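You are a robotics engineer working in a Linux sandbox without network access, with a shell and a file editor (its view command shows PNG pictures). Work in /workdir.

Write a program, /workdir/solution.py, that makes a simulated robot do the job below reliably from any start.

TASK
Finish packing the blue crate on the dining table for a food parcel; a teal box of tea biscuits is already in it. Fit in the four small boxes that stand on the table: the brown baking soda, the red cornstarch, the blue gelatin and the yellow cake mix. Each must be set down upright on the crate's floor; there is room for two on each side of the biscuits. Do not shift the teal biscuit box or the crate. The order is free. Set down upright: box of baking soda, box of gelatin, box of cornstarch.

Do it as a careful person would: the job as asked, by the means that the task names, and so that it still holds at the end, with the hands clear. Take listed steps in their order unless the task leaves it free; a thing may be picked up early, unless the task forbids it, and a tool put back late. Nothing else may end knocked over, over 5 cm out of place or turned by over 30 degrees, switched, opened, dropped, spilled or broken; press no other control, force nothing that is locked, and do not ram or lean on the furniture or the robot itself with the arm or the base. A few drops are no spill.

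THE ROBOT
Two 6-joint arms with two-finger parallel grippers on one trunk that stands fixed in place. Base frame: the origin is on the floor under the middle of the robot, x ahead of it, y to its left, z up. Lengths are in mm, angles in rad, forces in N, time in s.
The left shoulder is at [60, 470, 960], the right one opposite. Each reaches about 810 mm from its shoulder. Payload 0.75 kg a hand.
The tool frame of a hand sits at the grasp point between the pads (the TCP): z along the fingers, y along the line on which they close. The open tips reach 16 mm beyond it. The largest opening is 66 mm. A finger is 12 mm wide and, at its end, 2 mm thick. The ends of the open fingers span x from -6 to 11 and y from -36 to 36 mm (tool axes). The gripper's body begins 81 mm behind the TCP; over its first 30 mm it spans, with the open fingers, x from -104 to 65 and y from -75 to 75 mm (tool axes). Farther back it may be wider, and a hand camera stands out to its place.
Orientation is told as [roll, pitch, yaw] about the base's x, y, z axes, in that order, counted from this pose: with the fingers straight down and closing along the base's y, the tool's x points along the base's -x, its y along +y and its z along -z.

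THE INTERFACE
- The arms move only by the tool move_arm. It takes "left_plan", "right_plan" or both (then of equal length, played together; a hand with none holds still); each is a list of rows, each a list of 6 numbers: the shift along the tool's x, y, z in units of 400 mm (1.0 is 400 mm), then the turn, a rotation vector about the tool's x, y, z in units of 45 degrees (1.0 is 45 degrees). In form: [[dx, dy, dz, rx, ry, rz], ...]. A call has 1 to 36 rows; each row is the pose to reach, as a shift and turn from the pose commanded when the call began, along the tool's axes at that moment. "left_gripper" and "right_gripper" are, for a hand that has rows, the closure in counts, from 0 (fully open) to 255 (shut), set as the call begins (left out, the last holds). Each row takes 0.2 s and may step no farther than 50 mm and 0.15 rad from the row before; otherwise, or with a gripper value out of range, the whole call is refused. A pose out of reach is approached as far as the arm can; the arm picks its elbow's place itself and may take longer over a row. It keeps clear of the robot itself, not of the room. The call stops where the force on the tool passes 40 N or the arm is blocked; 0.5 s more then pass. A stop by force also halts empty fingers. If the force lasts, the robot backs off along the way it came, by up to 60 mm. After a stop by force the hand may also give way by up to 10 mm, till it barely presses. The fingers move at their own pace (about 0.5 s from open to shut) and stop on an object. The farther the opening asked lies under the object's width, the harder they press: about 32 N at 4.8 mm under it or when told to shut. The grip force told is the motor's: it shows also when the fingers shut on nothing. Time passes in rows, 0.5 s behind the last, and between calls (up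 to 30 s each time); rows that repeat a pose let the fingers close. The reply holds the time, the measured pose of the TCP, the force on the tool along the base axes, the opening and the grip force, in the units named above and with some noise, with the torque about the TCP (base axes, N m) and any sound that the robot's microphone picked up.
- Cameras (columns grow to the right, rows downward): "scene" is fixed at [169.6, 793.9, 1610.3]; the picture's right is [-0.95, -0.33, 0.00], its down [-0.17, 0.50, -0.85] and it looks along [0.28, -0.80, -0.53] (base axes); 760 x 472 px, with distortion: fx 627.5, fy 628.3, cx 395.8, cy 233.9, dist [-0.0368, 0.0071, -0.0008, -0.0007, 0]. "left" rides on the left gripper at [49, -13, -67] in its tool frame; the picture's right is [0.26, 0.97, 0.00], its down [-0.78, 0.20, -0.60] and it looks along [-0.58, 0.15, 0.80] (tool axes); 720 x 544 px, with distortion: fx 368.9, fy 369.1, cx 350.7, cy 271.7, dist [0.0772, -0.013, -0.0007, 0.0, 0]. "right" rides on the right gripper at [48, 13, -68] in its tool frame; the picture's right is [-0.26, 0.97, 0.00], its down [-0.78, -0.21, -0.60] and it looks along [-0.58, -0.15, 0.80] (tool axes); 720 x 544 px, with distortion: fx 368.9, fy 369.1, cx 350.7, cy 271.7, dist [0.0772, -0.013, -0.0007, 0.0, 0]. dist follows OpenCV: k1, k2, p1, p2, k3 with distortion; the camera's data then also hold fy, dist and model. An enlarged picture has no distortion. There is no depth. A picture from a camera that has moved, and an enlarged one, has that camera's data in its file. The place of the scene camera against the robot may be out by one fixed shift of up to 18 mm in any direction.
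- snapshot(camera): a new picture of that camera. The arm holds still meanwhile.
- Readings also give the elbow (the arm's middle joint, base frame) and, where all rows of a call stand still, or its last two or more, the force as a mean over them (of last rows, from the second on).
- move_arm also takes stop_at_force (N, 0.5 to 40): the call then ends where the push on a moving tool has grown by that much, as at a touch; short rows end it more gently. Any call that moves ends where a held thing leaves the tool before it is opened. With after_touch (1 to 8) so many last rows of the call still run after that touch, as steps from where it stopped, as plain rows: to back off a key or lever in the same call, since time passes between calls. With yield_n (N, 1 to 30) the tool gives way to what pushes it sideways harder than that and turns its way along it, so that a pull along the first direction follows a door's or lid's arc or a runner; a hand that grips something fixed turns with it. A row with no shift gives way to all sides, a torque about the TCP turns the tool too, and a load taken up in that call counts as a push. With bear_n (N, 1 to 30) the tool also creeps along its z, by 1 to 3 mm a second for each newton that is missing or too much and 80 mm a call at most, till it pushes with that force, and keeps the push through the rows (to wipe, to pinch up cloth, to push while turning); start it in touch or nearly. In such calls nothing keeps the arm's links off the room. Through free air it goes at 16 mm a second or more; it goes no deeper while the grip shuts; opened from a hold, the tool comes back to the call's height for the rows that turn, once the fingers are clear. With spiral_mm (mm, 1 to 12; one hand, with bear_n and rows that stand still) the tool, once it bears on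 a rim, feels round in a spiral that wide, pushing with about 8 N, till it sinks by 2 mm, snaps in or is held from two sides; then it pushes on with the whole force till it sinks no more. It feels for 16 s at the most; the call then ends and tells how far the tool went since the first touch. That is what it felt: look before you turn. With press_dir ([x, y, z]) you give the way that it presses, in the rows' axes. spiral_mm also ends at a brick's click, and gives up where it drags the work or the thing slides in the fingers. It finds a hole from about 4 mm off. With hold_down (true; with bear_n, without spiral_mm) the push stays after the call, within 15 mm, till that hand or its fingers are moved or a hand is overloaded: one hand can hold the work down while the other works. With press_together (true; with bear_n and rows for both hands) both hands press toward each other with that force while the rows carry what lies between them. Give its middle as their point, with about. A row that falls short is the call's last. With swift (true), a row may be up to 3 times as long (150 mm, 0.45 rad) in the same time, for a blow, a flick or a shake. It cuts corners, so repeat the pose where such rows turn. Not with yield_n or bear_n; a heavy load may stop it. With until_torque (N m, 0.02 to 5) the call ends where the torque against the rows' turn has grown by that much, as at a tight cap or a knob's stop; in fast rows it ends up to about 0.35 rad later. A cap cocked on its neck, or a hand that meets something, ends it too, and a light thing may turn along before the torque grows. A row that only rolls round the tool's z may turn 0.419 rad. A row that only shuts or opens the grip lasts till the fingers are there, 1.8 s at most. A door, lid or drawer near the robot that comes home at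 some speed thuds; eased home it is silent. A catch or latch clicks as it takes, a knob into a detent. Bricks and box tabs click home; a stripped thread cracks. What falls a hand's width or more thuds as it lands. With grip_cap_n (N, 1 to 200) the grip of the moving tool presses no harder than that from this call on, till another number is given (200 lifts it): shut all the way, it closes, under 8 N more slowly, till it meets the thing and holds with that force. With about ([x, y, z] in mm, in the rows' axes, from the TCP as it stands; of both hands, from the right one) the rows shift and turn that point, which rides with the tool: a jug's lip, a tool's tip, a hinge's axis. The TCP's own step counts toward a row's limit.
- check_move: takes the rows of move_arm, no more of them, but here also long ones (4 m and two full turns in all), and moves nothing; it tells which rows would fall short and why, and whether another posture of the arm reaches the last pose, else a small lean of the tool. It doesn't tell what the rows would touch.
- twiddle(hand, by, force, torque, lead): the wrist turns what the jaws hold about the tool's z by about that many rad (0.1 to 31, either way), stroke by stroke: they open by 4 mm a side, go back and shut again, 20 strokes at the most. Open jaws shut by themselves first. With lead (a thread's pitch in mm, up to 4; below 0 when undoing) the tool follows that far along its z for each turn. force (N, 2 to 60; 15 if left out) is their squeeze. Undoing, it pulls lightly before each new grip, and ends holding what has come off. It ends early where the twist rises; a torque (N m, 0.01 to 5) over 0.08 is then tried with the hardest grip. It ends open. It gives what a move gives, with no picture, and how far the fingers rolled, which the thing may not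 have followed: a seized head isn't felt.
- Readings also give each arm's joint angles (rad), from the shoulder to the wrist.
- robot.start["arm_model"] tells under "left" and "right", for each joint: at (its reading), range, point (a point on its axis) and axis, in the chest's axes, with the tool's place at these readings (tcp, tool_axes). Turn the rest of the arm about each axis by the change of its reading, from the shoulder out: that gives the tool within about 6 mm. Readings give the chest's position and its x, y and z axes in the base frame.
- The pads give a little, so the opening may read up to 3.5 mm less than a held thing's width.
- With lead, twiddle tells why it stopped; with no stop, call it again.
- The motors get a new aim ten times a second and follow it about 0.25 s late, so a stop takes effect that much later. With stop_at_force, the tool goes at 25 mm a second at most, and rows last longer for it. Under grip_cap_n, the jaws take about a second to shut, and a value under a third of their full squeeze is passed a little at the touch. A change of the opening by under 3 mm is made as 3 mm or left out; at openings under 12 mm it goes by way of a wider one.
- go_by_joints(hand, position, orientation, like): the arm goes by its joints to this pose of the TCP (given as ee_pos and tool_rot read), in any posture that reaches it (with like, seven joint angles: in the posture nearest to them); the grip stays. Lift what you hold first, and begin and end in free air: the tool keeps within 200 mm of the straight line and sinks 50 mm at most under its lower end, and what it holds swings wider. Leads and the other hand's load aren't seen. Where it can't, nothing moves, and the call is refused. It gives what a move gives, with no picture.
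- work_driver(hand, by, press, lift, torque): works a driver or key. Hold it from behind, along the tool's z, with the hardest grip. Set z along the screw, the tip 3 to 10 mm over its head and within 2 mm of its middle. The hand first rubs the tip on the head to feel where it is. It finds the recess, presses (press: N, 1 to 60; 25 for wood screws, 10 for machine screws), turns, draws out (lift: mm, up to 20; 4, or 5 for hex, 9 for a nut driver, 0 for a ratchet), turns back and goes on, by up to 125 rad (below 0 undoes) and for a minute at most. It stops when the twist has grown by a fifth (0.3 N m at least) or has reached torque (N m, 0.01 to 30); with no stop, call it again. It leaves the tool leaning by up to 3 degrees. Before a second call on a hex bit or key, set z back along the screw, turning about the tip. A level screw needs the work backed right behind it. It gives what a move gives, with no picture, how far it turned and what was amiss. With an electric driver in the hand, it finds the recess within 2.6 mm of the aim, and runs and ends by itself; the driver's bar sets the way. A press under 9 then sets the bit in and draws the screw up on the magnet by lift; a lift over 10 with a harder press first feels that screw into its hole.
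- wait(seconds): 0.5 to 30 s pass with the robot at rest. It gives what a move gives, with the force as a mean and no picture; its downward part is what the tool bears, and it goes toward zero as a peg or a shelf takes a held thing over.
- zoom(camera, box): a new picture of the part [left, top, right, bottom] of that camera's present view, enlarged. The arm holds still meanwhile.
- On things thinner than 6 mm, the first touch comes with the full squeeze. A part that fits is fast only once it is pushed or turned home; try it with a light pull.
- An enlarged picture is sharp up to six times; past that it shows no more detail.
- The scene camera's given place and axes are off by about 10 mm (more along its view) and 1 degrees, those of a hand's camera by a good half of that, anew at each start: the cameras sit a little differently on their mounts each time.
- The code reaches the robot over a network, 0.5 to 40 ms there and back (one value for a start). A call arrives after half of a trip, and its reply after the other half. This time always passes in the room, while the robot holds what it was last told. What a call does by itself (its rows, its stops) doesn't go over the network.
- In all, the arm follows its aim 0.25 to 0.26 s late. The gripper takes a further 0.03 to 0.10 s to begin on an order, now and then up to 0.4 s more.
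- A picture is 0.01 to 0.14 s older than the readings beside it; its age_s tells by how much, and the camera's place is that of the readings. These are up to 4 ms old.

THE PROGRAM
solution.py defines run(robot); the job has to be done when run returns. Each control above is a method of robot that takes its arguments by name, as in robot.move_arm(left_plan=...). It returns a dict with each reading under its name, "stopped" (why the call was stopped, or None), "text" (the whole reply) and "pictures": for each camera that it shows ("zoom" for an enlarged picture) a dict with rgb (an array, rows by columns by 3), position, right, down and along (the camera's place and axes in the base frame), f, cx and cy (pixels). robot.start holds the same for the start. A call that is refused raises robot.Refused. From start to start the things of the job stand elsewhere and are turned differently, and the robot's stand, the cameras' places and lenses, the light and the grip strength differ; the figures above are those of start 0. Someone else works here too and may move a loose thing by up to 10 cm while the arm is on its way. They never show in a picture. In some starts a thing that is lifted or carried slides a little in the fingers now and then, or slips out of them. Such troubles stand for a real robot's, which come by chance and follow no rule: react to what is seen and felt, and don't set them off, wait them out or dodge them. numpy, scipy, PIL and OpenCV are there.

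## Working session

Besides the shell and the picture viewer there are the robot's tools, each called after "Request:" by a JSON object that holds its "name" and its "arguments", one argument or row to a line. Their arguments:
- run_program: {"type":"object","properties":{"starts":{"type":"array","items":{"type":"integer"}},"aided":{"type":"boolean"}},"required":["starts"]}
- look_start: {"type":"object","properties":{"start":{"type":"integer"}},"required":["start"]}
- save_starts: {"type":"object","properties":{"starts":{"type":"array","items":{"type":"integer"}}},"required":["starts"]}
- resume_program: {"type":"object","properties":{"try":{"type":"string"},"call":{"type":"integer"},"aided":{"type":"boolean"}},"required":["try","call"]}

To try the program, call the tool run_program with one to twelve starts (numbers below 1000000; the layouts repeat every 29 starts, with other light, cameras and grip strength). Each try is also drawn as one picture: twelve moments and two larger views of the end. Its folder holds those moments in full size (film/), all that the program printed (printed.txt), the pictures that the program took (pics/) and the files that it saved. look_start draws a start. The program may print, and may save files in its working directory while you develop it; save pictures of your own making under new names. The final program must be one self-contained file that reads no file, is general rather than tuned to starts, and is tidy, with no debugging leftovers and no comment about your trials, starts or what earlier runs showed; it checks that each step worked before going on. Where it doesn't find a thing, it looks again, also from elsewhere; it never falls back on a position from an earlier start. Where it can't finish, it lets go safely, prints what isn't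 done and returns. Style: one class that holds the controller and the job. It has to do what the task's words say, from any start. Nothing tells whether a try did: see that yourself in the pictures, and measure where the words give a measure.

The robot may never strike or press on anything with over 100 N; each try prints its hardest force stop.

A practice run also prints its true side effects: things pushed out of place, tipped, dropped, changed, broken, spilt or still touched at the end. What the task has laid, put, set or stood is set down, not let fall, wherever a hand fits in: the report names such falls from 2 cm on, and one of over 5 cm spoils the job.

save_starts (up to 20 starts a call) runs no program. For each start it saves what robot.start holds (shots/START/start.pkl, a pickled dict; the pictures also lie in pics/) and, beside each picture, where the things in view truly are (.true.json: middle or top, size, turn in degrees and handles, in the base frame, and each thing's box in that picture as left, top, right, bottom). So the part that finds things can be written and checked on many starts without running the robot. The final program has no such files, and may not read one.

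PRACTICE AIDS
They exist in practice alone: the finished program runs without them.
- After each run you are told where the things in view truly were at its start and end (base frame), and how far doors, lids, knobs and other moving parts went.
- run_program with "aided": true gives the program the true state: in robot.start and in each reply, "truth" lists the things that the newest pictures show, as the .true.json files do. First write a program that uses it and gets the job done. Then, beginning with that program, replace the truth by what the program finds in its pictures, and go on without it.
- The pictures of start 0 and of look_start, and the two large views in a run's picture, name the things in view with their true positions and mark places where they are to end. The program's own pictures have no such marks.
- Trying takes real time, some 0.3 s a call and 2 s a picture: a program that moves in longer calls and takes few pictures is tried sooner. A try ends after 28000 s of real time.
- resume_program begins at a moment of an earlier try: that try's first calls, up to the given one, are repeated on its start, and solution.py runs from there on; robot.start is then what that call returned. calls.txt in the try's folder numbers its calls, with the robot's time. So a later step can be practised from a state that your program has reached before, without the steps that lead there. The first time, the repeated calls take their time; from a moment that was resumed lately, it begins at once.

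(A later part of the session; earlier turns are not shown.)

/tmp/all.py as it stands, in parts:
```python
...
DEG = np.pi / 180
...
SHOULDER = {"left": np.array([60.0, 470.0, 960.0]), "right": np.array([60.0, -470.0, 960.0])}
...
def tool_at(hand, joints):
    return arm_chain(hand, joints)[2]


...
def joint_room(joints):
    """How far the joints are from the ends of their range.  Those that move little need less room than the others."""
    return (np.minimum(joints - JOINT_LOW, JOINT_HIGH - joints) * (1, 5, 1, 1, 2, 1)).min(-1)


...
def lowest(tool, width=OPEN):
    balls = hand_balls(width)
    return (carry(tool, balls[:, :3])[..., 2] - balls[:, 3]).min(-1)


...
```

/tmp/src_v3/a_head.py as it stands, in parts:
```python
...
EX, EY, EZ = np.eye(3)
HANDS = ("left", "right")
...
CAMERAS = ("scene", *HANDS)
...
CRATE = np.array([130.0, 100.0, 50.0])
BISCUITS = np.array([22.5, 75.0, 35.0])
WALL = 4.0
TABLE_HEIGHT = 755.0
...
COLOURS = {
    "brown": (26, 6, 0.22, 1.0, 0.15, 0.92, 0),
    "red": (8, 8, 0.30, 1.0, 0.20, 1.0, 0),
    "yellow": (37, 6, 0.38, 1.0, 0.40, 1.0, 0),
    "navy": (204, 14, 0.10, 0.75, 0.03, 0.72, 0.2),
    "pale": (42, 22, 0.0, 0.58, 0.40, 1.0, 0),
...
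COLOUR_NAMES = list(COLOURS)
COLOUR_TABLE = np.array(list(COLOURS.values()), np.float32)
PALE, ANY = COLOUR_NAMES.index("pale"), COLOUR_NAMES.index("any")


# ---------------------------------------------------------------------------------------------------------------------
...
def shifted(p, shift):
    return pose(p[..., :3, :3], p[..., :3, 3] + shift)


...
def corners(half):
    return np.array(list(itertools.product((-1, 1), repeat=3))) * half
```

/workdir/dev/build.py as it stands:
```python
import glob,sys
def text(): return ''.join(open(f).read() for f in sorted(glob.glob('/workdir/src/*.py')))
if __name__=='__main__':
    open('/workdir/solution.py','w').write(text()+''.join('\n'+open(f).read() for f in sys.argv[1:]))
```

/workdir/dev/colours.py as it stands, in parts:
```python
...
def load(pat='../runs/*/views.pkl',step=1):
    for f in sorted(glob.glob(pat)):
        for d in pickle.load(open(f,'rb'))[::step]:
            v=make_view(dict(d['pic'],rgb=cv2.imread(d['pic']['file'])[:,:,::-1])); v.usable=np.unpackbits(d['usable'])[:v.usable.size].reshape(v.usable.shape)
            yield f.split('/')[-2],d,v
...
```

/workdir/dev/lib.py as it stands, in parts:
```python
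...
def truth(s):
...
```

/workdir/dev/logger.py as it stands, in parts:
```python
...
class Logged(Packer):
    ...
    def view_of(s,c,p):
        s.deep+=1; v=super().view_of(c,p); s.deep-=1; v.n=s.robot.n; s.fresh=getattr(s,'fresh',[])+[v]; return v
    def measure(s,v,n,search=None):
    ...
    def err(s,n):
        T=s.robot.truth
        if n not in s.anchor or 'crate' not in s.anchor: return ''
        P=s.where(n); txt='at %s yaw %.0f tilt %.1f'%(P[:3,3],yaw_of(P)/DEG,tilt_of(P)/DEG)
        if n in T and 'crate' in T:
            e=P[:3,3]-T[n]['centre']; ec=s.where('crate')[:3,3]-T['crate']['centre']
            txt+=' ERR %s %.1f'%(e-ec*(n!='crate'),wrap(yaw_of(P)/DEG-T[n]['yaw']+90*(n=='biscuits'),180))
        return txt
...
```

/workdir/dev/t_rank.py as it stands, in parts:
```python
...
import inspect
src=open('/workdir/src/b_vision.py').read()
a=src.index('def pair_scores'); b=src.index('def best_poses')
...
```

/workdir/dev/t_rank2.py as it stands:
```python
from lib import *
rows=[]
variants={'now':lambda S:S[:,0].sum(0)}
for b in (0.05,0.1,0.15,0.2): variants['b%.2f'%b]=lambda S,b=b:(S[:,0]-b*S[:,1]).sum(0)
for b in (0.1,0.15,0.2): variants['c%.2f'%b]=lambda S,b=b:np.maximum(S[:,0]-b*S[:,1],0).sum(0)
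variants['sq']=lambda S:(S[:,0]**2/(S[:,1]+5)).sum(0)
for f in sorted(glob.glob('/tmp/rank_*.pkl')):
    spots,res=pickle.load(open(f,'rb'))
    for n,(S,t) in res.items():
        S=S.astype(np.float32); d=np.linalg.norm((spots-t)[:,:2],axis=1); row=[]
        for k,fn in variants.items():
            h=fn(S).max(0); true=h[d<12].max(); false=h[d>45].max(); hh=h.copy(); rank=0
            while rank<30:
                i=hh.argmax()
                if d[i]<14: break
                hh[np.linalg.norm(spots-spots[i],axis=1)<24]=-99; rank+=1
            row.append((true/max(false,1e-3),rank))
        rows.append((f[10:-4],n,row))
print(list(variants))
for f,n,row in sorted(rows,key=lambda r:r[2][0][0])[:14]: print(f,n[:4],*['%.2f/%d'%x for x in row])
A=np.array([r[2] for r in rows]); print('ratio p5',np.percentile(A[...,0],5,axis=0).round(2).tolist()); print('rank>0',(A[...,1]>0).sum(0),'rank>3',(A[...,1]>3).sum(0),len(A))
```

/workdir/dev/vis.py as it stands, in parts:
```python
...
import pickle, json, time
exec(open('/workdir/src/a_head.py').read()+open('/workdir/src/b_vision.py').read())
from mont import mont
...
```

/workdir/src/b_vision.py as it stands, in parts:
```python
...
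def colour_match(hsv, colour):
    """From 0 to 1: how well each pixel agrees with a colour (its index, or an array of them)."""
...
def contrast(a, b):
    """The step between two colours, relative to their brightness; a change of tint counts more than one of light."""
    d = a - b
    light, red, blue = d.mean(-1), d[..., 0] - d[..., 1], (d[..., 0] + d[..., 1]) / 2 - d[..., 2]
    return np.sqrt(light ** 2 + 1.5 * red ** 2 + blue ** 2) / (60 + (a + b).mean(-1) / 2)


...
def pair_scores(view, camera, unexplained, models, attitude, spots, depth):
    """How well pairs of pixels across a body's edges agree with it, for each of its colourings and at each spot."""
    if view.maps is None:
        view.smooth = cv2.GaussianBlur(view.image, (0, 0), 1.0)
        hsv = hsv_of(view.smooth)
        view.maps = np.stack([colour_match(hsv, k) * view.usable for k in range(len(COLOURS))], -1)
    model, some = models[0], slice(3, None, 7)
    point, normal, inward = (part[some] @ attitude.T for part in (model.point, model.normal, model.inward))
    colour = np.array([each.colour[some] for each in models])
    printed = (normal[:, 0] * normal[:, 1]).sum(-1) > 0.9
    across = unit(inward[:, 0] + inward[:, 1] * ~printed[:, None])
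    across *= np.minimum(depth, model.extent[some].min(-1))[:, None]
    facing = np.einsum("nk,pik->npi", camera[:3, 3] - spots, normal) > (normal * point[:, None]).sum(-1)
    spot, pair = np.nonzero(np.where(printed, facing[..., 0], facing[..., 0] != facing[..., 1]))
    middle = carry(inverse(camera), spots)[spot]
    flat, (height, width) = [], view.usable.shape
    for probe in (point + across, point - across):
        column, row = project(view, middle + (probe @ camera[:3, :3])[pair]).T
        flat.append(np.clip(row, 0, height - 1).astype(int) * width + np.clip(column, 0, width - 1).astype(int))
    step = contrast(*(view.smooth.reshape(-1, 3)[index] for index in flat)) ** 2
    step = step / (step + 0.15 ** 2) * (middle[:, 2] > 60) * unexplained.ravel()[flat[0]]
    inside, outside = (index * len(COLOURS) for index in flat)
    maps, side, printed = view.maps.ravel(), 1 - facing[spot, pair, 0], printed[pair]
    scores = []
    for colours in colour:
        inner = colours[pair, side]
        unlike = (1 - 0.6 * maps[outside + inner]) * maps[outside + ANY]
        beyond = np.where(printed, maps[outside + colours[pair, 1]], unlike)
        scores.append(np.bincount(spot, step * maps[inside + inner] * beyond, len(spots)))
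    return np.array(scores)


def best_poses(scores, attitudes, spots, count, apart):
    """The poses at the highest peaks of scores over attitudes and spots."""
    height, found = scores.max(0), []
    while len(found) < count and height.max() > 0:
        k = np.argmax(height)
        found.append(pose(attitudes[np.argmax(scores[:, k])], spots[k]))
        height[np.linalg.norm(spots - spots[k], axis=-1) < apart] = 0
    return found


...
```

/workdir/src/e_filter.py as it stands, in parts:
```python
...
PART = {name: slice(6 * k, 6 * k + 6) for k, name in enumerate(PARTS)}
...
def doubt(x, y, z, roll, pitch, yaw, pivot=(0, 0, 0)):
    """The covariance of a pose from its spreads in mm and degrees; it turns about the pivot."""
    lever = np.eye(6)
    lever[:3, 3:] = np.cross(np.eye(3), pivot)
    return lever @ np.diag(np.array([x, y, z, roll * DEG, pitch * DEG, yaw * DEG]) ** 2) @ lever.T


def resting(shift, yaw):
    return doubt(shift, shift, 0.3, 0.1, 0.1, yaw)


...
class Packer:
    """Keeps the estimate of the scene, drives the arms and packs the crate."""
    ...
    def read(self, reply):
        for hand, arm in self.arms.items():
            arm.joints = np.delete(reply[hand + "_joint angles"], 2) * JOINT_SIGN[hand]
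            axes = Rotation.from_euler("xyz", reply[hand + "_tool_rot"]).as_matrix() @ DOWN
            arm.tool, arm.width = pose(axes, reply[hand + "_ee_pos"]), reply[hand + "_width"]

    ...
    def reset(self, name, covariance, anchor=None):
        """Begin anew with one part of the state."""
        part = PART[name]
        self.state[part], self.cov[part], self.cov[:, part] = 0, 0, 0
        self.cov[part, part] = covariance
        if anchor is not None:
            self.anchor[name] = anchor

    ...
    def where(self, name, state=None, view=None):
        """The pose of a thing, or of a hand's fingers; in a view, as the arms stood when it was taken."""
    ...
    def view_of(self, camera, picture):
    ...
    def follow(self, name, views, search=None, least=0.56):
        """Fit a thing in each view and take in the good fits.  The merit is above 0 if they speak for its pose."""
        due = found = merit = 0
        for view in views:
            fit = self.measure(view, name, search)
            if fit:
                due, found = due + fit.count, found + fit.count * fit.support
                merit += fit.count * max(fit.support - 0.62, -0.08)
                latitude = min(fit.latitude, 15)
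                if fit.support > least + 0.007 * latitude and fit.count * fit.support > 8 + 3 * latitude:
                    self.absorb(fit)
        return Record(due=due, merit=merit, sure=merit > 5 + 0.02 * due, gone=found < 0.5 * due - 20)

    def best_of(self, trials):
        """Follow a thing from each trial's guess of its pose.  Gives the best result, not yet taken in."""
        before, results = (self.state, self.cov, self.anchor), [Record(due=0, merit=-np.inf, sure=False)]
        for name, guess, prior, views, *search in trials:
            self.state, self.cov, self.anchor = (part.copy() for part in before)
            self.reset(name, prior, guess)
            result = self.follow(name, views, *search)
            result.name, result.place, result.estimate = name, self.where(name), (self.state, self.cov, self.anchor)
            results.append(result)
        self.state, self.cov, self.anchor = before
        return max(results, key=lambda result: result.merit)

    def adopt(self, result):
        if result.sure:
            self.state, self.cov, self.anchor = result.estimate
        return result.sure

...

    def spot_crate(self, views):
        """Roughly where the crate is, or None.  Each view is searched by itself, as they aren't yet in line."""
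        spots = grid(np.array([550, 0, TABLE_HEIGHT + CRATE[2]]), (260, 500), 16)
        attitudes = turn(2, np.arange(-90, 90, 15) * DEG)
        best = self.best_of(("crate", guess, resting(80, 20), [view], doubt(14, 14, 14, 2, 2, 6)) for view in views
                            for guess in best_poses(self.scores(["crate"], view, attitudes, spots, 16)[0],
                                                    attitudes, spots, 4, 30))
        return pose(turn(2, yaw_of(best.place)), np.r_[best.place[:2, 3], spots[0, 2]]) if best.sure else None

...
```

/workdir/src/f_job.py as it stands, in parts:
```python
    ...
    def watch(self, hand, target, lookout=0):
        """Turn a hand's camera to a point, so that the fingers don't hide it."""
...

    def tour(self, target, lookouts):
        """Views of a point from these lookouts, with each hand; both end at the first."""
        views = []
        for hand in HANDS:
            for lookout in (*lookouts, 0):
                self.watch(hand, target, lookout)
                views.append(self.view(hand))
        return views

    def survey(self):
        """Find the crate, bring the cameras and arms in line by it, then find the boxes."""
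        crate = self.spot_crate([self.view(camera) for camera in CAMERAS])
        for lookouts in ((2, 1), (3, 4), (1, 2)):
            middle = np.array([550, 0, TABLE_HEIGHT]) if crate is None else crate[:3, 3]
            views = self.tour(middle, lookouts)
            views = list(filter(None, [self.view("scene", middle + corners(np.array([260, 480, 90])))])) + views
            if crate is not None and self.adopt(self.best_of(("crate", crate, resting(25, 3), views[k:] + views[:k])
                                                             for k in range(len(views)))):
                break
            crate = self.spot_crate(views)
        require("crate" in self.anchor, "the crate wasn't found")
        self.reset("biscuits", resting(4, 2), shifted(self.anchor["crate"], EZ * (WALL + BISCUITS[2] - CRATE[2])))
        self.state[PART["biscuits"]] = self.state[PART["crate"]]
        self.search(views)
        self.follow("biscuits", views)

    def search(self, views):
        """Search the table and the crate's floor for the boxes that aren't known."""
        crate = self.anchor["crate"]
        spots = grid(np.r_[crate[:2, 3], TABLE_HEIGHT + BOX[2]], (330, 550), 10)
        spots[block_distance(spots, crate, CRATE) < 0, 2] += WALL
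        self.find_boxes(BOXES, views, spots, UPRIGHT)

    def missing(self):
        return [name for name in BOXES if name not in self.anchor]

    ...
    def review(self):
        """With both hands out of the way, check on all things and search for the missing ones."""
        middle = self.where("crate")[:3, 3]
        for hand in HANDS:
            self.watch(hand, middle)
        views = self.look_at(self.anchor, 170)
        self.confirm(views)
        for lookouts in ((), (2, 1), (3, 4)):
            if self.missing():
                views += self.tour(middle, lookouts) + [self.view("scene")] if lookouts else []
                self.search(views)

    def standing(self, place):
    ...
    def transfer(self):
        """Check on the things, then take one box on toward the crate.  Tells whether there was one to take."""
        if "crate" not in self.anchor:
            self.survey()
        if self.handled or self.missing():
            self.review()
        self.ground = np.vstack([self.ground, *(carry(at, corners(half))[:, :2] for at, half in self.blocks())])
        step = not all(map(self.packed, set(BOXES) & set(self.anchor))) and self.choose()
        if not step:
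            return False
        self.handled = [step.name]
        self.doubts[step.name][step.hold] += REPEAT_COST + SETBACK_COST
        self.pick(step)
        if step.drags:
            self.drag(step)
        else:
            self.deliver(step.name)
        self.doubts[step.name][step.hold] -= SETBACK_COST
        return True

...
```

```bash
cd /workdir/dev; python t_rank2.py
```

```text
['now', 'b0.05', 'b0.10', 'b0.15', 'b0.20', 'c0.10', 'c0.15', 'c0.20', 'sq']
015_start81 cake 0.76/17 0.86/6 1.05/0 1.46/0 3.32/0 1.05/0 1.39/0 2.00/0 1.50/0
012_start17 cake 0.90/4 1.01/0 1.20/0 1.58/0 2.70/0 1.20/0 1.58/0 1.94/0 1.46/0
014_start75 cake 1.00/0 1.12/0 1.30/0 1.68/0 2.84/0 1.30/0 1.53/0 1.92/0 1.52/0
013_start66 cake 1.06/0 1.22/0 1.50/0 2.13/0 4.99/0 1.50/0 2.01/0 2.69/0 1.75/0
013_start64 cake 1.10/0 1.29/0 1.62/0 2.35/0 5.44/0 1.52/0 1.95/0 2.80/0 1.96/0
013_start52 cake 1.12/0 1.33/0 1.62/0 2.30/0 4.09/0 1.62/0 2.01/0 2.02/0 1.74/0
015_start85 cake 1.16/0 1.38/0 1.78/0 2.70/0 4.10/0 1.78/0 2.24/0 2.96/0 2.59/0
014_start73 cake 1.19/0 1.40/0 1.76/0 2.51/0 5.29/0 1.76/0 2.33/0 3.31/0 2.52/0
015_start86 baki 1.24/0 1.29/0 1.35/0 1.44/0 1.57/0 1.33/0 1.37/0 1.44/0 1.46/0
012_start28 baki 1.28/0 1.45/0 1.63/0 1.79/0 1.95/0 1.63/0 1.78/0 1.94/0 2.06/0
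015_start82 cake 1.28/0 1.51/0 1.93/0 2.97/0 4.46/0 1.90/0 2.52/0 3.69/0 3.07/0
015_start85 baki 1.28/0 1.40/0 1.59/0 1.94/0 2.81/0 1.59/0 1.94/0 2.36/0 2.00/0
014_start71 baki 1.31/0 1.49/0 1.80/0 2.16/0 2.96/0 1.76/0 2.01/0 2.35/0 2.15/0
013_start63 cake 1.33/0 1.54/0 1.89/0 2.66/0 4.57/0 1.89/0 2.53/0 3.43/0 2.73/0
ratio p5 [1.2, 1.39, 1.6, 1.97, 2.71, 1.59, 1.9, 1.97, 1.75]
rank>0 [2 1 0 0 0 0 0 0 0] rank>3 [2 1 0 0 0 0 0 0 0] 144
```

```bash
cd /workdir; python - <<'E'
def sub(f,a,b):
    t=open(f).read(); assert t.count(a)==1,(f,a,t.count(a)); open(f,'w').write(t.replace(a,b))
t=open('src/b_vision.py').read()
a=t.index("    step = contrast(*(view.smooth"); b=t.index("def best_poses")
t=t[:a]+'''    step = contrast(*(view.smooth.reshape(-1, 3)[index] for index in flat)) ** 2
    step = step / (step + 0.15 ** 2)
    due = (middle[:, 2] > 60) * unexplained.ravel()[flat[0]] * view.usable.ravel()[flat[1]]
    inside, outside = (index * len(COLOURS) for index in flat)
    maps, side, printed = view.maps.ravel(), 1 - facing[spot, pair, 0], printed[pair]
    scores = []
    for colours in colour:
        inner = colours[pair, side]
        beyond = np.where(printed, maps[outside + colours[pair, 1]], 1 - 0.6 * maps[outside + inner])
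        scores.append(np.bincount(spot, due * (step * maps[inside + inner] * beyond - CHANCE_MATCH), len(spots)))
    return np.array(scores)


'''+t[b:]
t=t.replace("colour_match(hsv, k) * view.usable for k","colour_match(hsv, k) for k")
open('src/b_vision.py','w').write(t)
sub('src/a_head.py','''PALE, ANY = COLOUR_NAMES.index("pale"), COLOUR_NAMES.index("any")
''','''PALE, ANY = COLOUR_NAMES.index("pale"), COLOUR_NAMES.index("any")
CHANCE_MATCH = 0.18
''')
sub('src/e_filter.py','merit += fit.count * max(fit.support - 0.62, -0.08)','merit += fit.count * max(fit.support - least - 0.06, -0.08)')
sub('src/e_filter.py','for name, guess, prior, views, *search in trials:','for name, guess, prior, *seeing in trials:')
sub('src/e_filter.py','result = self.follow(name, views, *search)','result = self.follow(name, *seeing)')
t=open('src/f_job.py').read()
a=t.index("    def tour("); b=t.index("    def search(")
t=t[:a]+'''    def tour(self, target, lookouts, aside=0):
        """Views from these lookouts with each hand, of a point or so far to its own side.  Both end at the first."""
        views = []
        for hand in HANDS:
            for lookout in (*lookouts, 0):
                self.watch(hand, target + aside * np.sign(SHOULDER[hand]) * EY, lookout)
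                views.append(self.view(hand))
        return list(filter(None, [self.view("scene", target + corners(np.array([260, 480, 90])))])) + views

    def survey(self):
        """Find the crate, bring the cameras and arms in line by it, then find the boxes.  Tells whether it's there."""
        crate = self.spot_crate([self.view(camera) for camera in CAMERAS])
        for lookouts, least in (((2, 1), 0.56), ((3, 4), 0.56), ((1, 2), 0.52), ((4, 3), 0.5)):
            views = self.tour(np.array([550, 0, TABLE_HEIGHT]) if crate is None else crate[:3, 3], lookouts)
            orders = [] if crate is None else [views[k:] + views[:k] for k in range(len(views))]
            if self.adopt(self.best_of(("crate", crate, resting(25, 3), order, None, least) for order in orders)):
                break
            crate = self.spot_crate(views, least)
        else:
            print("The crate wasn't found.")
            return False
        self.reset("biscuits", resting(4, 2), shifted(self.anchor["crate"], EZ * (WALL + BISCUITS[2] - CRATE[2])))
        self.state[PART["biscuits"]] = self.state[PART["crate"]]
        self.search(views)
        self.follow("biscuits", views)
        return True

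'''+t[b:]
open('src/f_job.py','w').write(t)
sub('src/f_job.py','''        for lookouts in ((), (2, 1), (3, 4)):
            if self.missing():
                views += self.tour(middle, lookouts) + [self.view("scene")] if lookouts else []
                self.search(views)
''','''        self.search(views)
        for lookouts, aside in (((2,), 260), ((3, 4), 0), ((2, 1), 0)):
            if self.missing():
                views = views[-7:] + self.tour(middle, lookouts, aside)
                self.search(views)
''')
sub('src/f_job.py','''        if "crate" not in self.anchor:
            self.survey()
''','''        if "crate" not in self.anchor and not self.survey():
            return False
''')
sub('src/e_filter.py','''    def spot_crate(self, views):''','''    def spot_crate(self, views, least=0.56):''')
sub('src/e_filter.py','''        best = self.best_of(("crate", guess, resting(80, 20), [view], doubt(14, 14, 14, 2, 2, 6)) for view in views
                            for guess in best_poses(self.scores(["crate"], view, attitudes, spots, 16)[0],
                                                    attitudes, spots, 4, 30))
''','''        best = self.best_of(("crate", guess, resting(80, 20), [view], doubt(14, 14, 14, 2, 2, 6), least)
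                            for view in views for score in self.scores(["crate"], view, attitudes, spots, 16)
                            for guess in best_poses(score, attitudes, spots, 4, 30))
''')
sub('dev/logger.py',"s.fresh=getattr(s,'fresh',[])+[v]","s.fresh=getattr(s,'fresh',[])[-13:]+[v]")
sub('dev/t_plan.py',"        self.review()\n","        self.review(); return True\n")
E
cat > dev/t_spot.py <<'E'
from lib import *
import lib
lib.CHANCE_MATCH=float(sys.argv[1]); ok=bad=n=0; views=0
for f in sorted(glob.glob('/workdir/shots/*/start.pkl')):
    s=int(f.split('/')[-2]); d=pickle.load(open(f,'rb')); p=Packer(Record(start=d)); T=truth(s)['crate']
    c=p.spot_crate([p.view_of(k,d['pictures'][k]) for k in CAMERAS]); n+=1
    if c is None: print(s,'none',end='; '); continue
    e=err(c,T); good=np.abs(e[:2]).max()<70 and abs(e[3])<8; ok+=good; bad+=not good
    if not good: print(s,'BAD',e,end='; ')
print('\n',sys.argv[1],ok,bad,n)
E
cd dev; ls ../shots | wc -l; (timeout 560 python t_spot.py 0 > /tmp/r0.txt 2>&1 &) ; timeout 550 python t_spot.py 0.18; sleep 10; cat /tmp/r0.txt
```

```text
40
21 none; 
 0.18 39 0 40
21 none; 
 0 39 0 40
```

```bash
cd /workdir/dev; cat > t_tour.py <<'E'
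from t_plan import *
class F(Fake):
    def view(s,*a): return 1
    def drive(s,hand,path,*a,**k):
        s.room=min(s.room,joint_room(path[-1])); s.low=min(s.low,lowest(tool_at(hand,path[-1]))); super().drive(hand,path,*a,**k)
for s in range(29):
    d=pickle.load(open(f'../shots/{s}/start.pkl','rb')); p=F(Record(start=d,Refused=KeyError)); p.q5=p.room=9; p.low=1e4; p.trace=[]
    c=truth(s)['crate'][:3,3]; out=[]
    for tgt,lk,aside in ((np.array([550,0,755.]),(2,1),0),(np.array([550,0,755.]),(3,4),0),(c,(1,2),0),(c,(4,3),0),(c,(2,),260),(c,(3,4),0),(c,(2,1),0)):
        try: p.tour(tgt,lk,aside)
        except RuntimeError as e: out.append((lk,aside,str(e)))
    print(s,c[:2],'room %.2f low %.0f q5 %.0f'%(p.room,p.low,p.q5/DEG),out)
E
python t_tour.py
```

```text
0 [ 580. -100.] room 0.94 low 1046 q5 62 []
1 [ 580. -100.] room 0.94 low 1045 q5 62 []
2 [ 480. -150.] room 0.68 low 1039 q5 68 []
3 [ 530. -100.] room 0.88 low 1045 q5 66 []
4 [530.   0.] room 1.03 low 1046 q5 71 []
5 [ 530. -150.] room 0.74 low 1042 q5 64 []
6 [ 530. -150.] room 0.75 low 1041 q5 64 []
7 [ 530. -150.] room 0.75 low 1041 q5 64 []
8 [ 530. -100.] room 0.87 low 1045 q5 66 []
9 [ 530. -150.] room 0.75 low 1041 q5 64 []
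10 [580. -50.] room 1.03 low 1046 q5 64 []
11 [580. -50.] room 1.04 low 1046 q5 64 []
12 [ 530. -100.] room 0.87 low 1046 q5 66 []
13 [580.  50.] room 1.03 low 1046 q5 64 []
14 [ 580. -100.] room 0.94 low 1046 q5 62 []
15 [ 530. -100.] room 0.87 low 1045 q5 66 []
16 [ 530. -150.] room 0.75 low 1041 q5 64 []
17 [ 530. -150.] room 0.75 low 1041 q5 64 []
18 [ 580. -100.] room 0.94 low 1046 q5 62 []
19 [580.  50.] room 1.03 low 1045 q5 64 []
20 [ 530. -150.] room 0.75 low 1041 q5 64 []
21 [ 530. -100.] room 0.87 low 1045 q5 66 []
22 [ 480. -150.] room 0.68 low 1039 q5 68 []
23 [580. -50.] room 1.04 low 1046 q5 64 []
24 [ 530. -150.] room 0.73 low 1042 q5 64 []
25 [ 580. -100.] room 0.94 low 1046 q5 62 []
26 [530. -50.] room 1.00 low 1046 q5 68 []
27 [ 580. -100.] room 0.94 low 1046 q5 62 []
28 [ 530. -150.] room 0.74 low 1042 q5 64 []
```

```bash
cd /workdir; python dev/build.py; python -m pyflakes solution.py 2>&1 | head; awk 'length > 120 {print FILENAME": "FNR": "length}' solution.py; python - <<'E'
import ast,re,collections
t=open('/workdir/solution.py').read(); tree=ast.parse(t)
names=[]
for n in ast.walk(tree):
    if isinstance(n,ast.FunctionDef): names.append(n.name)
for n in tree.body:
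    if isinstance(n,ast.Assign):
        for x in ast.walk(n.targets[0]):
            if isinstance(x,ast.Name): names.append(x.id)
print([n for n in set(names) if len(re.findall(r'\b%s\b'%n,t))<2])
for f in ast.walk(tree):
    if isinstance(f,ast.FunctionDef):
        st={x.id for x in ast.walk(f) if isinstance(x,ast.Name) and isinstance(x.ctx,ast.Store)}|{a.arg for a in f.args.args}
        ld={x.id for x in ast.walk(f) if isinstance(x,ast.Name) and isinstance(x.ctx,ast.Load)}
        if st-ld-{'_','self'}: print(f.name,st-ld)
E
grep -n '#' solution.py | grep -v -- '-----'; sed -n '/# ----- Keeping track/,/def standing/p' solution.py; sed -n '/def let_go/,$p' solution.py; wc -l solution.py
```

```text
python3.13: No module named pyflakes
['__init__']
25:# The things: half sizes, and the colours of their print.
33:# Hue and its tolerance in degrees, the ranges of saturation and value, and the value under which any tint will do.
52:# Poses
124:# Edge models and their fit to pictures
453:# The arms
457:# The wrist is kept bent one way: as it straightens, its two rolls come in line and the arm gets stuck.
466:# Balls (centre in the tool's frame, radius) that cover a finger, counted from its pad, and the gripper's body.
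578:# Planning
579:#
580:# An arm reaches far only with its fingers leaning outward, and far out its shoulder can hold a box but not raise it.
581:# So a box may be dragged nearer first, or be set down on the table on its way, for the other hand or another grip.
593:# A box that no square grip reaches is taken askew, by its near end, and turns as the fingers shut.  Each row: the
594:# degrees, the pads' place ahead and aside, how far from the box's middle they end up, and the cost.
599:# Places in the crate: side of the biscuits (-1 or 1), mm along them, degrees.
839:# The controller and the job
841:# The filter's state: six numbers for each of these.
846:# Where the left hand's camera looks from; the right one is opposite.  Between transfers the hands wait at the first.
    # ----- Keeping track of the things

    def tour(self, target, lookouts, aside=0):
        """Views from these lookouts with each hand, of a point or so far to its own side.  Both end at the first."""
        views = []
        for hand in HANDS:
            for lookout in (*lookouts, 0):
                self.watch(hand, target + aside * np.sign(SHOULDER[hand]) * EY, lookout)
                views.append(self.view(hand))
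        return list(filter(None, [self.view("scene", target + corners(np.array([260, 480, 90])))])) + views

    def survey(self):
        """Find the crate, bring the cameras and arms in line by it, then find the boxes.  Tells whether it's there."""
        crate = self.spot_crate([self.view(camera) for camera in CAMERAS])
        for lookouts, least in (((2, 1), 0.56), ((3, 4), 0.56), ((1, 2), 0.52), ((4, 3), 0.5)):
            views = self.tour(np.array([550, 0, TABLE_HEIGHT]) if crate is None else crate[:3, 3], lookouts)
            orders = [] if crate is None else [views[k:] + views[:k] for k in range(len(views))]
            if self.adopt(self.best_of(("crate", crate, resting(25, 3), order, None, least) for order in orders)):
                break
            crate = self.spot_crate(views, least)
        else:
            print("The crate wasn't found.")
            return False
        self.reset("biscuits", resting(4, 2), shifted(self.anchor["crate"], EZ * (WALL + BISCUITS[2] - CRATE[2])))
        self.state[PART["biscuits"]] = self.state[PART["crate"]]
        self.search(views)
        self.follow("biscuits", views)
        return True

    def search(self, views):
        """Search the table and the crate's floor for the boxes that aren't known."""
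        crate = self.anchor["crate"]
        spots = grid(np.r_[crate[:2, 3], TABLE_HEIGHT + BOX[2]], (330, 550), 10)
        spots[block_distance(spots, crate, CRATE) < 0, 2] += WALL
        self.find_boxes(BOXES, views, spots, UPRIGHT)

    def missing(self):
        return [name for name in BOXES if name not in self.anchor]

    def confirm(self, views):
        """Fit the things anew.  Those that are gone are forgotten, and so is a handled box that isn't seen upright."""
        if self.follow("crate", views).gone:
            self.anchor = {}
        require(self.anchor, "the crate isn't where it was")
        for name in [name for name in BOXES if name in self.anchor]:
            if name in self.handled:
                there = self.adopt(self.best_of([(name, self.standing(self.where(name)), resting(4, 4), views)]))
            else:
                there = not self.follow(name, views).gone
            if not there:
                del self.anchor[name]

    def review(self):
        """With both hands out of the way, check on all things and search for the missing ones."""
        middle = self.where("crate")[:3, 3]
        for hand in HANDS:
            self.watch(hand, middle)
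        views = self.look_at(self.anchor, 170)
        self.confirm(views)
        self.search(views)
        for lookouts, aside in (((2,), 260), ((3, 4), 0), ((2, 1), 0)):
            if self.missing():
                views = views[-7:] + self.tour(middle, lookouts, aside)
                self.search(views)

    def standing(self, place):
    def let_go(self, hand):
        """Set down what the hand holds, open it and take it up."""
        for name in self.held_by(hand):
            self.set_down(name)
            place = self.where(name)
            del self.holder[name], self.anchor[name]
            if self.grips_box(hand, 14):
                self.reset(name, resting(3, 3), self.standing(place))
        if self.arms[hand].asked < OPEN:
            self.loosen(hand + " joints", np.eye(6) * (0.15 * DEG) ** 2)
            self.set_fingers(hand, AJAR if self.arms[hand].width < AJAR - 6 else OPEN)
            self.rise(hand)
            self.set_fingers(hand, OPEN)

    def take_note(self, trouble):
        """Tell of a setback.  What the arms have learnt of their lag may be spoilt by it."""
        print(f"Setback: {trouble}.")
        for arm in self.arms.values():
            arm.bias = np.zeros(6)

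    def transfer(self):
        """Check on the things, then take one box on toward the crate.  Tells whether there was one to take."""
        if "crate" not in self.anchor and not self.survey():
            return False
        if self.handled or self.missing():
            self.review()
        self.ground = np.vstack([self.ground, *(carry(at, corners(half))[:, :2] for at, half in self.blocks())])
        step = not all(map(self.packed, set(BOXES) & set(self.anchor))) and self.choose()
        if not step:
            return False
        self.handled = [step.name]
        self.doubts[step.name][step.hold] += REPEAT_COST + SETBACK_COST
        self.pick(step)
        if step.drags:
            self.drag(step)
        else:
            self.deliver(step.name)
        self.doubts[step.name][step.hold] -= SETBACK_COST
        return True

    def run(self):
        """Each round begins by freeing the hands, whatever came of the one before; the last rounds do only that."""
        for rounds_left in range(32, 0, -1):
            try:
                for hand in HANDS:
                    self.let_go(hand)
                if rounds_left < 3 or not self.transfer():
                    break
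            except (RuntimeError, self.robot.Refused) as trouble:
                self.take_note(trouble)
        left = [name for name in BOXES if not self.packed(name)]
        print(f"Not done: {', '.join(left)} not packed." if left else "All four boxes stand upright in the crate.")


def run(robot):
    Packer(robot).run()
1474 solution.py
```

Request:
{"name": "run_program", "arguments": {
  "starts": [87,88,89,90,91,92,93,94,95,96,97,98]
}}

```text
start 87: the program ran to its end; ended at 362 s after 234 calls; force stops 0; side effects: none; picture: runs/016_start87/film.png
truly, at the start (base frame, mm): box of baking soda middle [757.0, -353.0, 825.0], turned -129.0 degrees; recycling crate middle [580.0, -100.0, 805.0], turned 0.0 degrees; box of gelatin middle [650.0, 120.0, 825.0], turned 0.0 degrees; box of cornstarch middle [447.0, -270.0, 825.0], turned -174.0 degrees; box of cake mix middle [493.0, 76.0, 825.0], turned -87.0 degrees; box of tea biscuits middle [580.0, -100.0, 794.0], turned 90.0 degrees
truly, at the end (base frame, mm): box of baking soda middle [652.0, -157.0, 829.0], turned 180.0 degrees; recycling crate middle [580.0, -100.0, 805.0], turned 0.0 degrees; box of gelatin middle [505.0, -65.0, 829.0], turned -60.0 degrees; box of cornstarch middle [506.0, -149.0, 829.0], turned -180.0 degrees; box of cake mix middle [653.0, -62.0, 829.0], turned -120.0 degrees
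truly, parts that move: near table leaf slides from 0 (shut) to 300 (open) mm: 0 at the start, 0 to 0 on the way, 0 at the end; far table leaf slides from 0 (shut) to 300 (open) mm: 0 at the start, 0 to 0 on the way, 0 at the end
Setback: the cornstarch is held too high.
Setback: the gelatin slid in the fingers.
All four boxes stand upright in the crate.

start 88: the program ran to its end; ended at 354 s after 208 calls; force stops 0; side effects: none; picture: runs/016_start88/film.png
truly, at the start (base frame, mm): box of baking soda middle [660.0, -422.0, 825.0], turned -172.0 degrees; recycling crate middle [580.0, -100.0, 805.0], turned 0.0 degrees; box of gelatin middle [593.0, 213.0, 825.0], turned -174.0 degrees; box of cornstarch middle [472.0, -318.0, 825.0], turned -90.0 degrees; box of cake mix middle [483.0, 165.0, 825.0], turned -167.0 degrees; box of tea biscuits middle [580.0, -100.0, 794.0], turned 90.0 degrees
truly, at the end (base frame, mm): box of baking soda middle [506.0, -151.0, 829.0], turned 180.0 degrees; recycling crate middle [580.0, -100.0, 805.0], turned 0.0 degrees; box of gelatin middle [506.0, -64.0, 829.0], turned 120.0 degrees; box of cornstarch middle [654.0, -158.0, 829.0], turned 180.0 degrees; box of cake mix middle [654.0, -67.0, 829.0], turned -121.0 degrees
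truly, parts that move: near table leaf slides from 0 (shut) to 300 (open) mm: 0 at the start, 0 to 0 on the way, 0 at the end; far table leaf slides from 0 (shut) to 300 (open) mm: 0 at the start, 0 to 0 on the way, 0 at the end
All four boxes stand upright in the crate.

start 89: the program ran to its end; ended at 289 s after 187 calls; force stops 0; side effects: none; picture: runs/016_start89/film.png
truly, at the start (base frame, mm): box of baking soda middle [452.0, -390.0, 825.0], turned 90.0 degrees; recycling crate middle [480.0, -150.0, 805.0], turned 0.0 degrees; box of gelatin middle [534.0, 96.0, 825.0], turned 164.0 degrees; box of cornstarch middle [349.0, -413.0, 825.0], turned 14.0 degrees; box of cake mix middle [400.0, 70.0, 825.0], turned 0.0 degrees; box of tea biscuits middle [480.0, -150.0, 794.0], turned 90.0 degrees
truly, at the end (base frame, mm): box of baking soda middle [553.0, -188.0, 829.0], turned 59.0 degrees; recycling crate middle [480.0, -150.0, 805.0], turned 0.0 degrees; box of gelatin middle [405.0, -115.0, 829.0], turned 120.0 degrees; box of cornstarch middle [405.0, -200.0, 829.0], turned 0.0 degrees; box of cake mix middle [555.0, -99.0, 829.0], turned 0.0 degrees; box of tea biscuits middle [480.0, -150.0, 794.0], turned 90.0 degrees
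truly, parts that move: near table leaf slides from 0 (shut) to 300 (open) mm: 0 at the start, 0 to 0 on the way, 0 at the end
All four boxes stand upright in the crate.

start 90: the program ran to its end; ended at 312 s after 206 calls; force stops 0; side effects: none; picture: runs/016_start90/film.png
truly, at the start (base frame, mm): box of baking soda middle [556.0, -340.0, 825.0], turned -180.0 degrees; recycling crate middle [530.0, -100.0, 805.0], turned 0.0 degrees; box of gelatin middle [635.0, 216.0, 825.0], turned -76.0 degrees; box of cornstarch middle [460.0, -424.0, 825.0], turned -86.0 degrees; box of cake mix middle [503.0, 67.0, 825.0], turned 86.0 degrees; box of tea biscuits middle [530.0, -100.0, 794.0], turned 90.0 degrees
truly, at the end (base frame, mm): box of baking soda middle [602.0, -162.0, 829.0], turned 180.0 degrees; recycling crate middle [530.0, -100.0, 805.0], turned 0.0 degrees; box of gelatin middle [457.0, -136.0, 829.0], turned -60.0 degrees; box of cornstarch middle [602.0, -63.0, 829.0], turned -120.0 degrees; box of cake mix middle [456.0, -40.0, 829.0], turned -180.0 degrees; box of tea biscuits middle [530.0, -100.0, 794.0], turned 90.0 degrees
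Setback: the cake mix is held too high.
All four boxes stand upright in the crate.

start 91: the program ran to its end; ended at 330 s after 206 calls; force stops 0; side effects: none; picture: runs/016_start91/film.png
truly, at the start (base frame, mm): box of baking soda middle [720.0, -262.0, 825.0], turned 6.0 degrees; recycling crate middle [530.0, 0.0, 805.0], turned 0.0 degrees; box of gelatin middle [619.0, 215.0, 825.0], turned -82.0 degrees; box of cornstarch middle [424.0, -268.0, 825.0], turned 179.0 degrees; box of cake mix middle [476.0, 176.0, 825.0], turned 13.0 degrees; box of tea biscuits middle [530.0, 0.0, 794.0], turned 90.0 degrees
truly, at the end (base frame, mm): box of baking soda middle [604.0, -46.0, 829.0], turned 1.0 degrees; recycling crate middle [530.0, 0.0, 805.0], turned 0.0 degrees; box of gelatin middle [607.0, 35.0, 829.0], turned -59.0 degrees; box of cornstarch middle [455.0, -49.0, 829.0], turned -180.0 degrees; box of cake mix middle [457.0, 38.0, 829.0], turned -59.0 degrees
truly, parts that move: near table leaf slides from 0 (shut) to 300 (open) mm: 0 at the start, 0 to 0 on the way, 0 at the end
Setback: the right arm was stopped in row 4 (right hand): the held thing left the tool.
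All four boxes stand upright in the crate.

start 92: the program ran to its end; ended at 435 s after 286 calls; force stops 0; side effects: none; picture: runs/016_start92/film.png
truly, at the start (base frame, mm): box of baking soda middle [582.0, -362.0, 825.0], turned -18.0 degrees; recycling crate middle [530.0, -150.0, 805.0], turned 0.0 degrees; box of gelatin middle [600.0, 70.0, 825.0], turned 0.0 degrees; box of cornstarch middle [458.0, -343.0, 825.0], turned 50.0 degrees; box of cake mix middle [429.0, 112.0, 825.0], turned 0.0 degrees; box of tea biscuits middle [530.0, -150.0, 794.0], turned 90.0 degrees
truly, at the end (base frame, mm): box of baking soda middle [605.0, -189.0, 829.0], turned 59.0 degrees; recycling crate middle [530.0, -150.0, 805.0], turned 0.0 degrees; box of gelatin middle [455.0, -114.0, 829.0], turned -60.0 degrees; box of cornstarch middle [456.0, -201.0, 829.0], turned 0.0 degrees; box of cake mix middle [604.0, -90.0, 829.0], turned 180.0 degrees; box of tea biscuits middle [530.0, -150.0, 794.0], turned 90.0 degrees
Setback: the baking soda is held too high.
Setback: the cake mix is held too high.
Setback: the right arm was stopped in row 6 (right hand): the held thing left the tool.
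Setback: the cake mix slipped out of the fingers.
Setback: the gelatin slid in the fingers.
All four boxes stand upright in the crate.

start 93: the program ran to its end; ended at 283 s after 179 calls; force stops 0; side effects: none; picture: runs/016_start93/film.png
truly, at the start (base frame, mm): box of baking soda middle [600.0, -370.0, 825.0], turned 0.0 degrees; recycling crate middle [530.0, -150.0, 805.0], turned 0.0 degrees; box of gelatin middle [654.0, 154.0, 825.0], turned 128.0 degrees; box of cornstarch middle [485.0, -361.0, 825.0], turned -78.0 degrees; box of cake mix middle [402.0, 56.0, 825.0], turned -178.0 degrees; box of tea biscuits middle [530.0, -150.0, 794.0], turned 90.0 degrees
truly, at the end (base frame, mm): box of baking soda middle [606.0, -189.0, 829.0], turned 59.0 degrees; recycling crate middle [530.0, -150.0, 805.0], turned 0.0 degrees; box of gelatin middle [456.0, -112.0, 829.0], turned 120.0 degrees; box of cornstarch middle [456.0, -202.0, 829.0], turned 180.0 degrees; box of cake mix middle [604.0, -99.0, 829.0], turned -180.0 degrees; box of tea biscuits middle [530.0, -150.0, 794.0], turned 90.0 degrees
truly, parts that move: far table leaf slides from 0 (shut) to 300 (open) mm: 0 at the start, 0 to 0 on the way, 0 at the end; near table leaf slides from 0 (shut) to 300 (open) mm: 0 at the start, 0 to 0 on the way, 0 at the end
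All four boxes stand upright in the crate.

start 94: the program ran to its end; ended at 340 s after 224 calls; force stops 0; side effects: none; picture: runs/016_start94/film.png
truly, at the start (base frame, mm): box of baking soda middle [674.0, -316.0, 825.0], turned -85.0 degrees; recycling crate middle [530.0, -150.0, 805.0], turned 0.0 degrees; box of gelatin middle [581.0, 32.0, 825.0], turned 99.0 degrees; box of cornstarch middle [442.0, -350.0, 825.0], turned 0.0 degrees; box of cake mix middle [416.0, 78.0, 825.0], turned -40.0 degrees; box of tea biscuits middle [530.0, -150.0, 794.0], turned 90.0 degrees
truly, at the end (base frame, mm): box of baking soda middle [605.0, -98.0, 829.0], turned -180.0 degrees; recycling crate middle [530.0, -150.0, 805.0], turned 0.0 degrees; box of gelatin middle [456.0, -131.0, 829.0], turned 120.0 degrees; box of cornstarch middle [455.0, -209.0, 829.0], turned 1.0 degrees; box of cake mix middle [605.0, -186.0, 829.0], turned -120.0 degrees; box of tea biscuits middle [530.0, -150.0, 794.0], turned 90.0 degrees
truly, parts that move: far table leaf slides from 0 (shut) to 300 (open) mm: 0 at the start, 0 to 0 on the way, 0 at the end; near table leaf slides from 0 (shut) to 300 (open) mm: 0 at the start, 0 to 0 on the way, 0 at the end
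All four boxes stand upright in the crate.

start 95: the program ran to its end; ended at 277 s after 176 calls; force stops 0; side effects: none; picture: runs/016_start95/film.png
truly, at the start (base frame, mm): box of baking soda middle [579.0, -375.0, 825.0], turned 129.0 degrees; recycling crate middle [530.0, -100.0, 805.0], turned 0.0 degrees; box of gelatin middle [600.0, 120.0, 825.0], turned 0.0 degrees; box of cornstarch middle [406.0, -386.0, 825.0], turned 93.0 degrees; box of cake mix middle [459.0, 169.0, 825.0], turned 84.0 degrees; box of tea biscuits middle [530.0, -100.0, 794.0], turned 90.0 degrees
truly, at the end (base frame, mm): box of baking soda middle [603.0, -52.0, 829.0], turned -180.0 degrees; recycling crate middle [530.0, -100.0, 805.0], turned 0.0 degrees; box of gelatin middle [457.0, -38.0, 829.0], turned 0.0 degrees; box of cornstarch middle [602.0, -135.0, 829.0], turned 60.0 degrees; box of cake mix middle [454.0, -137.0, 829.0], turned 120.0 degrees; box of tea biscuits middle [530.0, -100.0, 794.0], turned 90.0 degrees
truly, parts that move: near table leaf slides from 0 (shut) to 300 (open) mm: 0 at the start, 0 to 0 on the way, 0 at the end
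All four boxes stand upright in the crate.

start 96: the program ran to its end; ended at 317 s after 205 calls; force stops 0; side effects: none; picture: runs/016_start96/film.png
truly, at the start (base frame, mm): box of baking soda middle [681.0, -362.0, 825.0], turned -161.0 degrees; recycling crate middle [530.0, -150.0, 805.0], turned 0.0 degrees; box of gelatin middle [600.0, 70.0, 825.0], turned 0.0 degrees; box of cornstarch middle [424.0, -381.0, 825.0], turned -2.0 degrees; box of cake mix middle [427.0, 113.0, 825.0], turned 133.0 degrees; box of tea biscuits middle [530.0, -150.0, 794.0], turned 90.0 degrees
truly, at the end (base frame, mm): box of baking soda middle [604.0, -188.0, 829.0], turned -120.0 degrees; recycling crate middle [530.0, -150.0, 805.0], turned 0.0 degrees; box of gelatin middle [456.0, -116.0, 829.0], turned -60.0 degrees; box of cornstarch middle [455.0, -201.0, 829.0], turned 0.0 degrees; box of cake mix middle [604.0, -101.0, 829.0], turned 0.0 degrees; box of tea biscuits middle [530.0, -150.0, 794.0], turned 90.0 degrees
truly, parts that move: near table leaf slides from 0 (shut) to 300 (open) mm: 0 at the start, 0 to 0 on the way, 0 at the end
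All four boxes stand upright in the crate.

start 97: the program ran to its end; ended at 306 s after 181 calls; force stops 0; side effects: none; picture: runs/016_start97/film.png
truly, at the start (base frame, mm): box of baking soda middle [650.0, -270.0, 825.0], turned 0.0 degrees; recycling crate middle [580.0, -50.0, 805.0], turned 0.0 degrees; box of gelatin middle [686.0, 168.0, 825.0], turned -53.0 degrees; box of cornstarch middle [500.0, -270.0, 825.0], turned 0.0 degrees; box of cake mix middle [561.0, 262.0, 825.0], turned 143.0 degrees
truly, at the end (base frame, mm): box of baking soda middle [655.0, -110.0, 829.0], turned 0.0 degrees; recycling crate middle [580.0, -50.0, 805.0], turned 0.0 degrees; box of gelatin middle [506.0, 9.0, 829.0], turned 0.0 degrees; box of cornstarch middle [655.0, -13.0, 829.0], turned 60.0 degrees; box of cake mix middle [506.0, -86.0, 829.0], turned 121.0 degrees
truly, parts that move: near table leaf slides from 0 (shut) to 300 (open) mm: 0 at the start, 0 to 0 on the way, 0 at the end; far table leaf slides from 0 (shut) to 300 (open) mm: 0 at the start, 0 to 0 on the way, 0 at the end
All four boxes stand upright in the crate.

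start 98: the program ran to its end; ended at 342 s after 209 calls; force stops 0; side effects: none; picture: runs/016_start98/film.png
truly, at the start (base frame, mm): box of baking soda middle [719.0, -209.0, 825.0], turned 178.0 degrees; recycling crate middle [580.0, -50.0, 805.0], turned 0.0 degrees; box of gelatin middle [637.0, 113.0, 825.0], turned -100.0 degrees; box of cornstarch middle [500.0, -270.0, 825.0], turned 0.0 degrees; box of cake mix middle [517.0, 246.0, 825.0], turned 50.0 degrees; box of tea biscuits middle [580.0, -50.0, 794.0], turned 90.0 degrees
truly, at the end (base frame, mm): box of baking soda middle [654.0, -13.0, 829.0], turned -121.0 degrees; recycling crate middle [580.0, -50.0, 805.0], turned 0.0 degrees; box of gelatin middle [507.0, 9.0, 829.0], turned 0.0 degrees; box of cornstarch middle [654.0, -110.0, 829.0], turned 0.0 degrees; box of cake mix middle [508.0, -89.0, 829.0], turned -60.0 degrees
truly, parts that move: near table leaf slides from 0 (shut) to 300 (open) mm: 0 at the start, 0 to 0 on the way, 0 at the end; far table leaf slides from 0 (shut) to 300 (open) mm: 0 at the start, 0 to 0 on the way, 0 at the end
All four boxes stand upright in the crate.
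```

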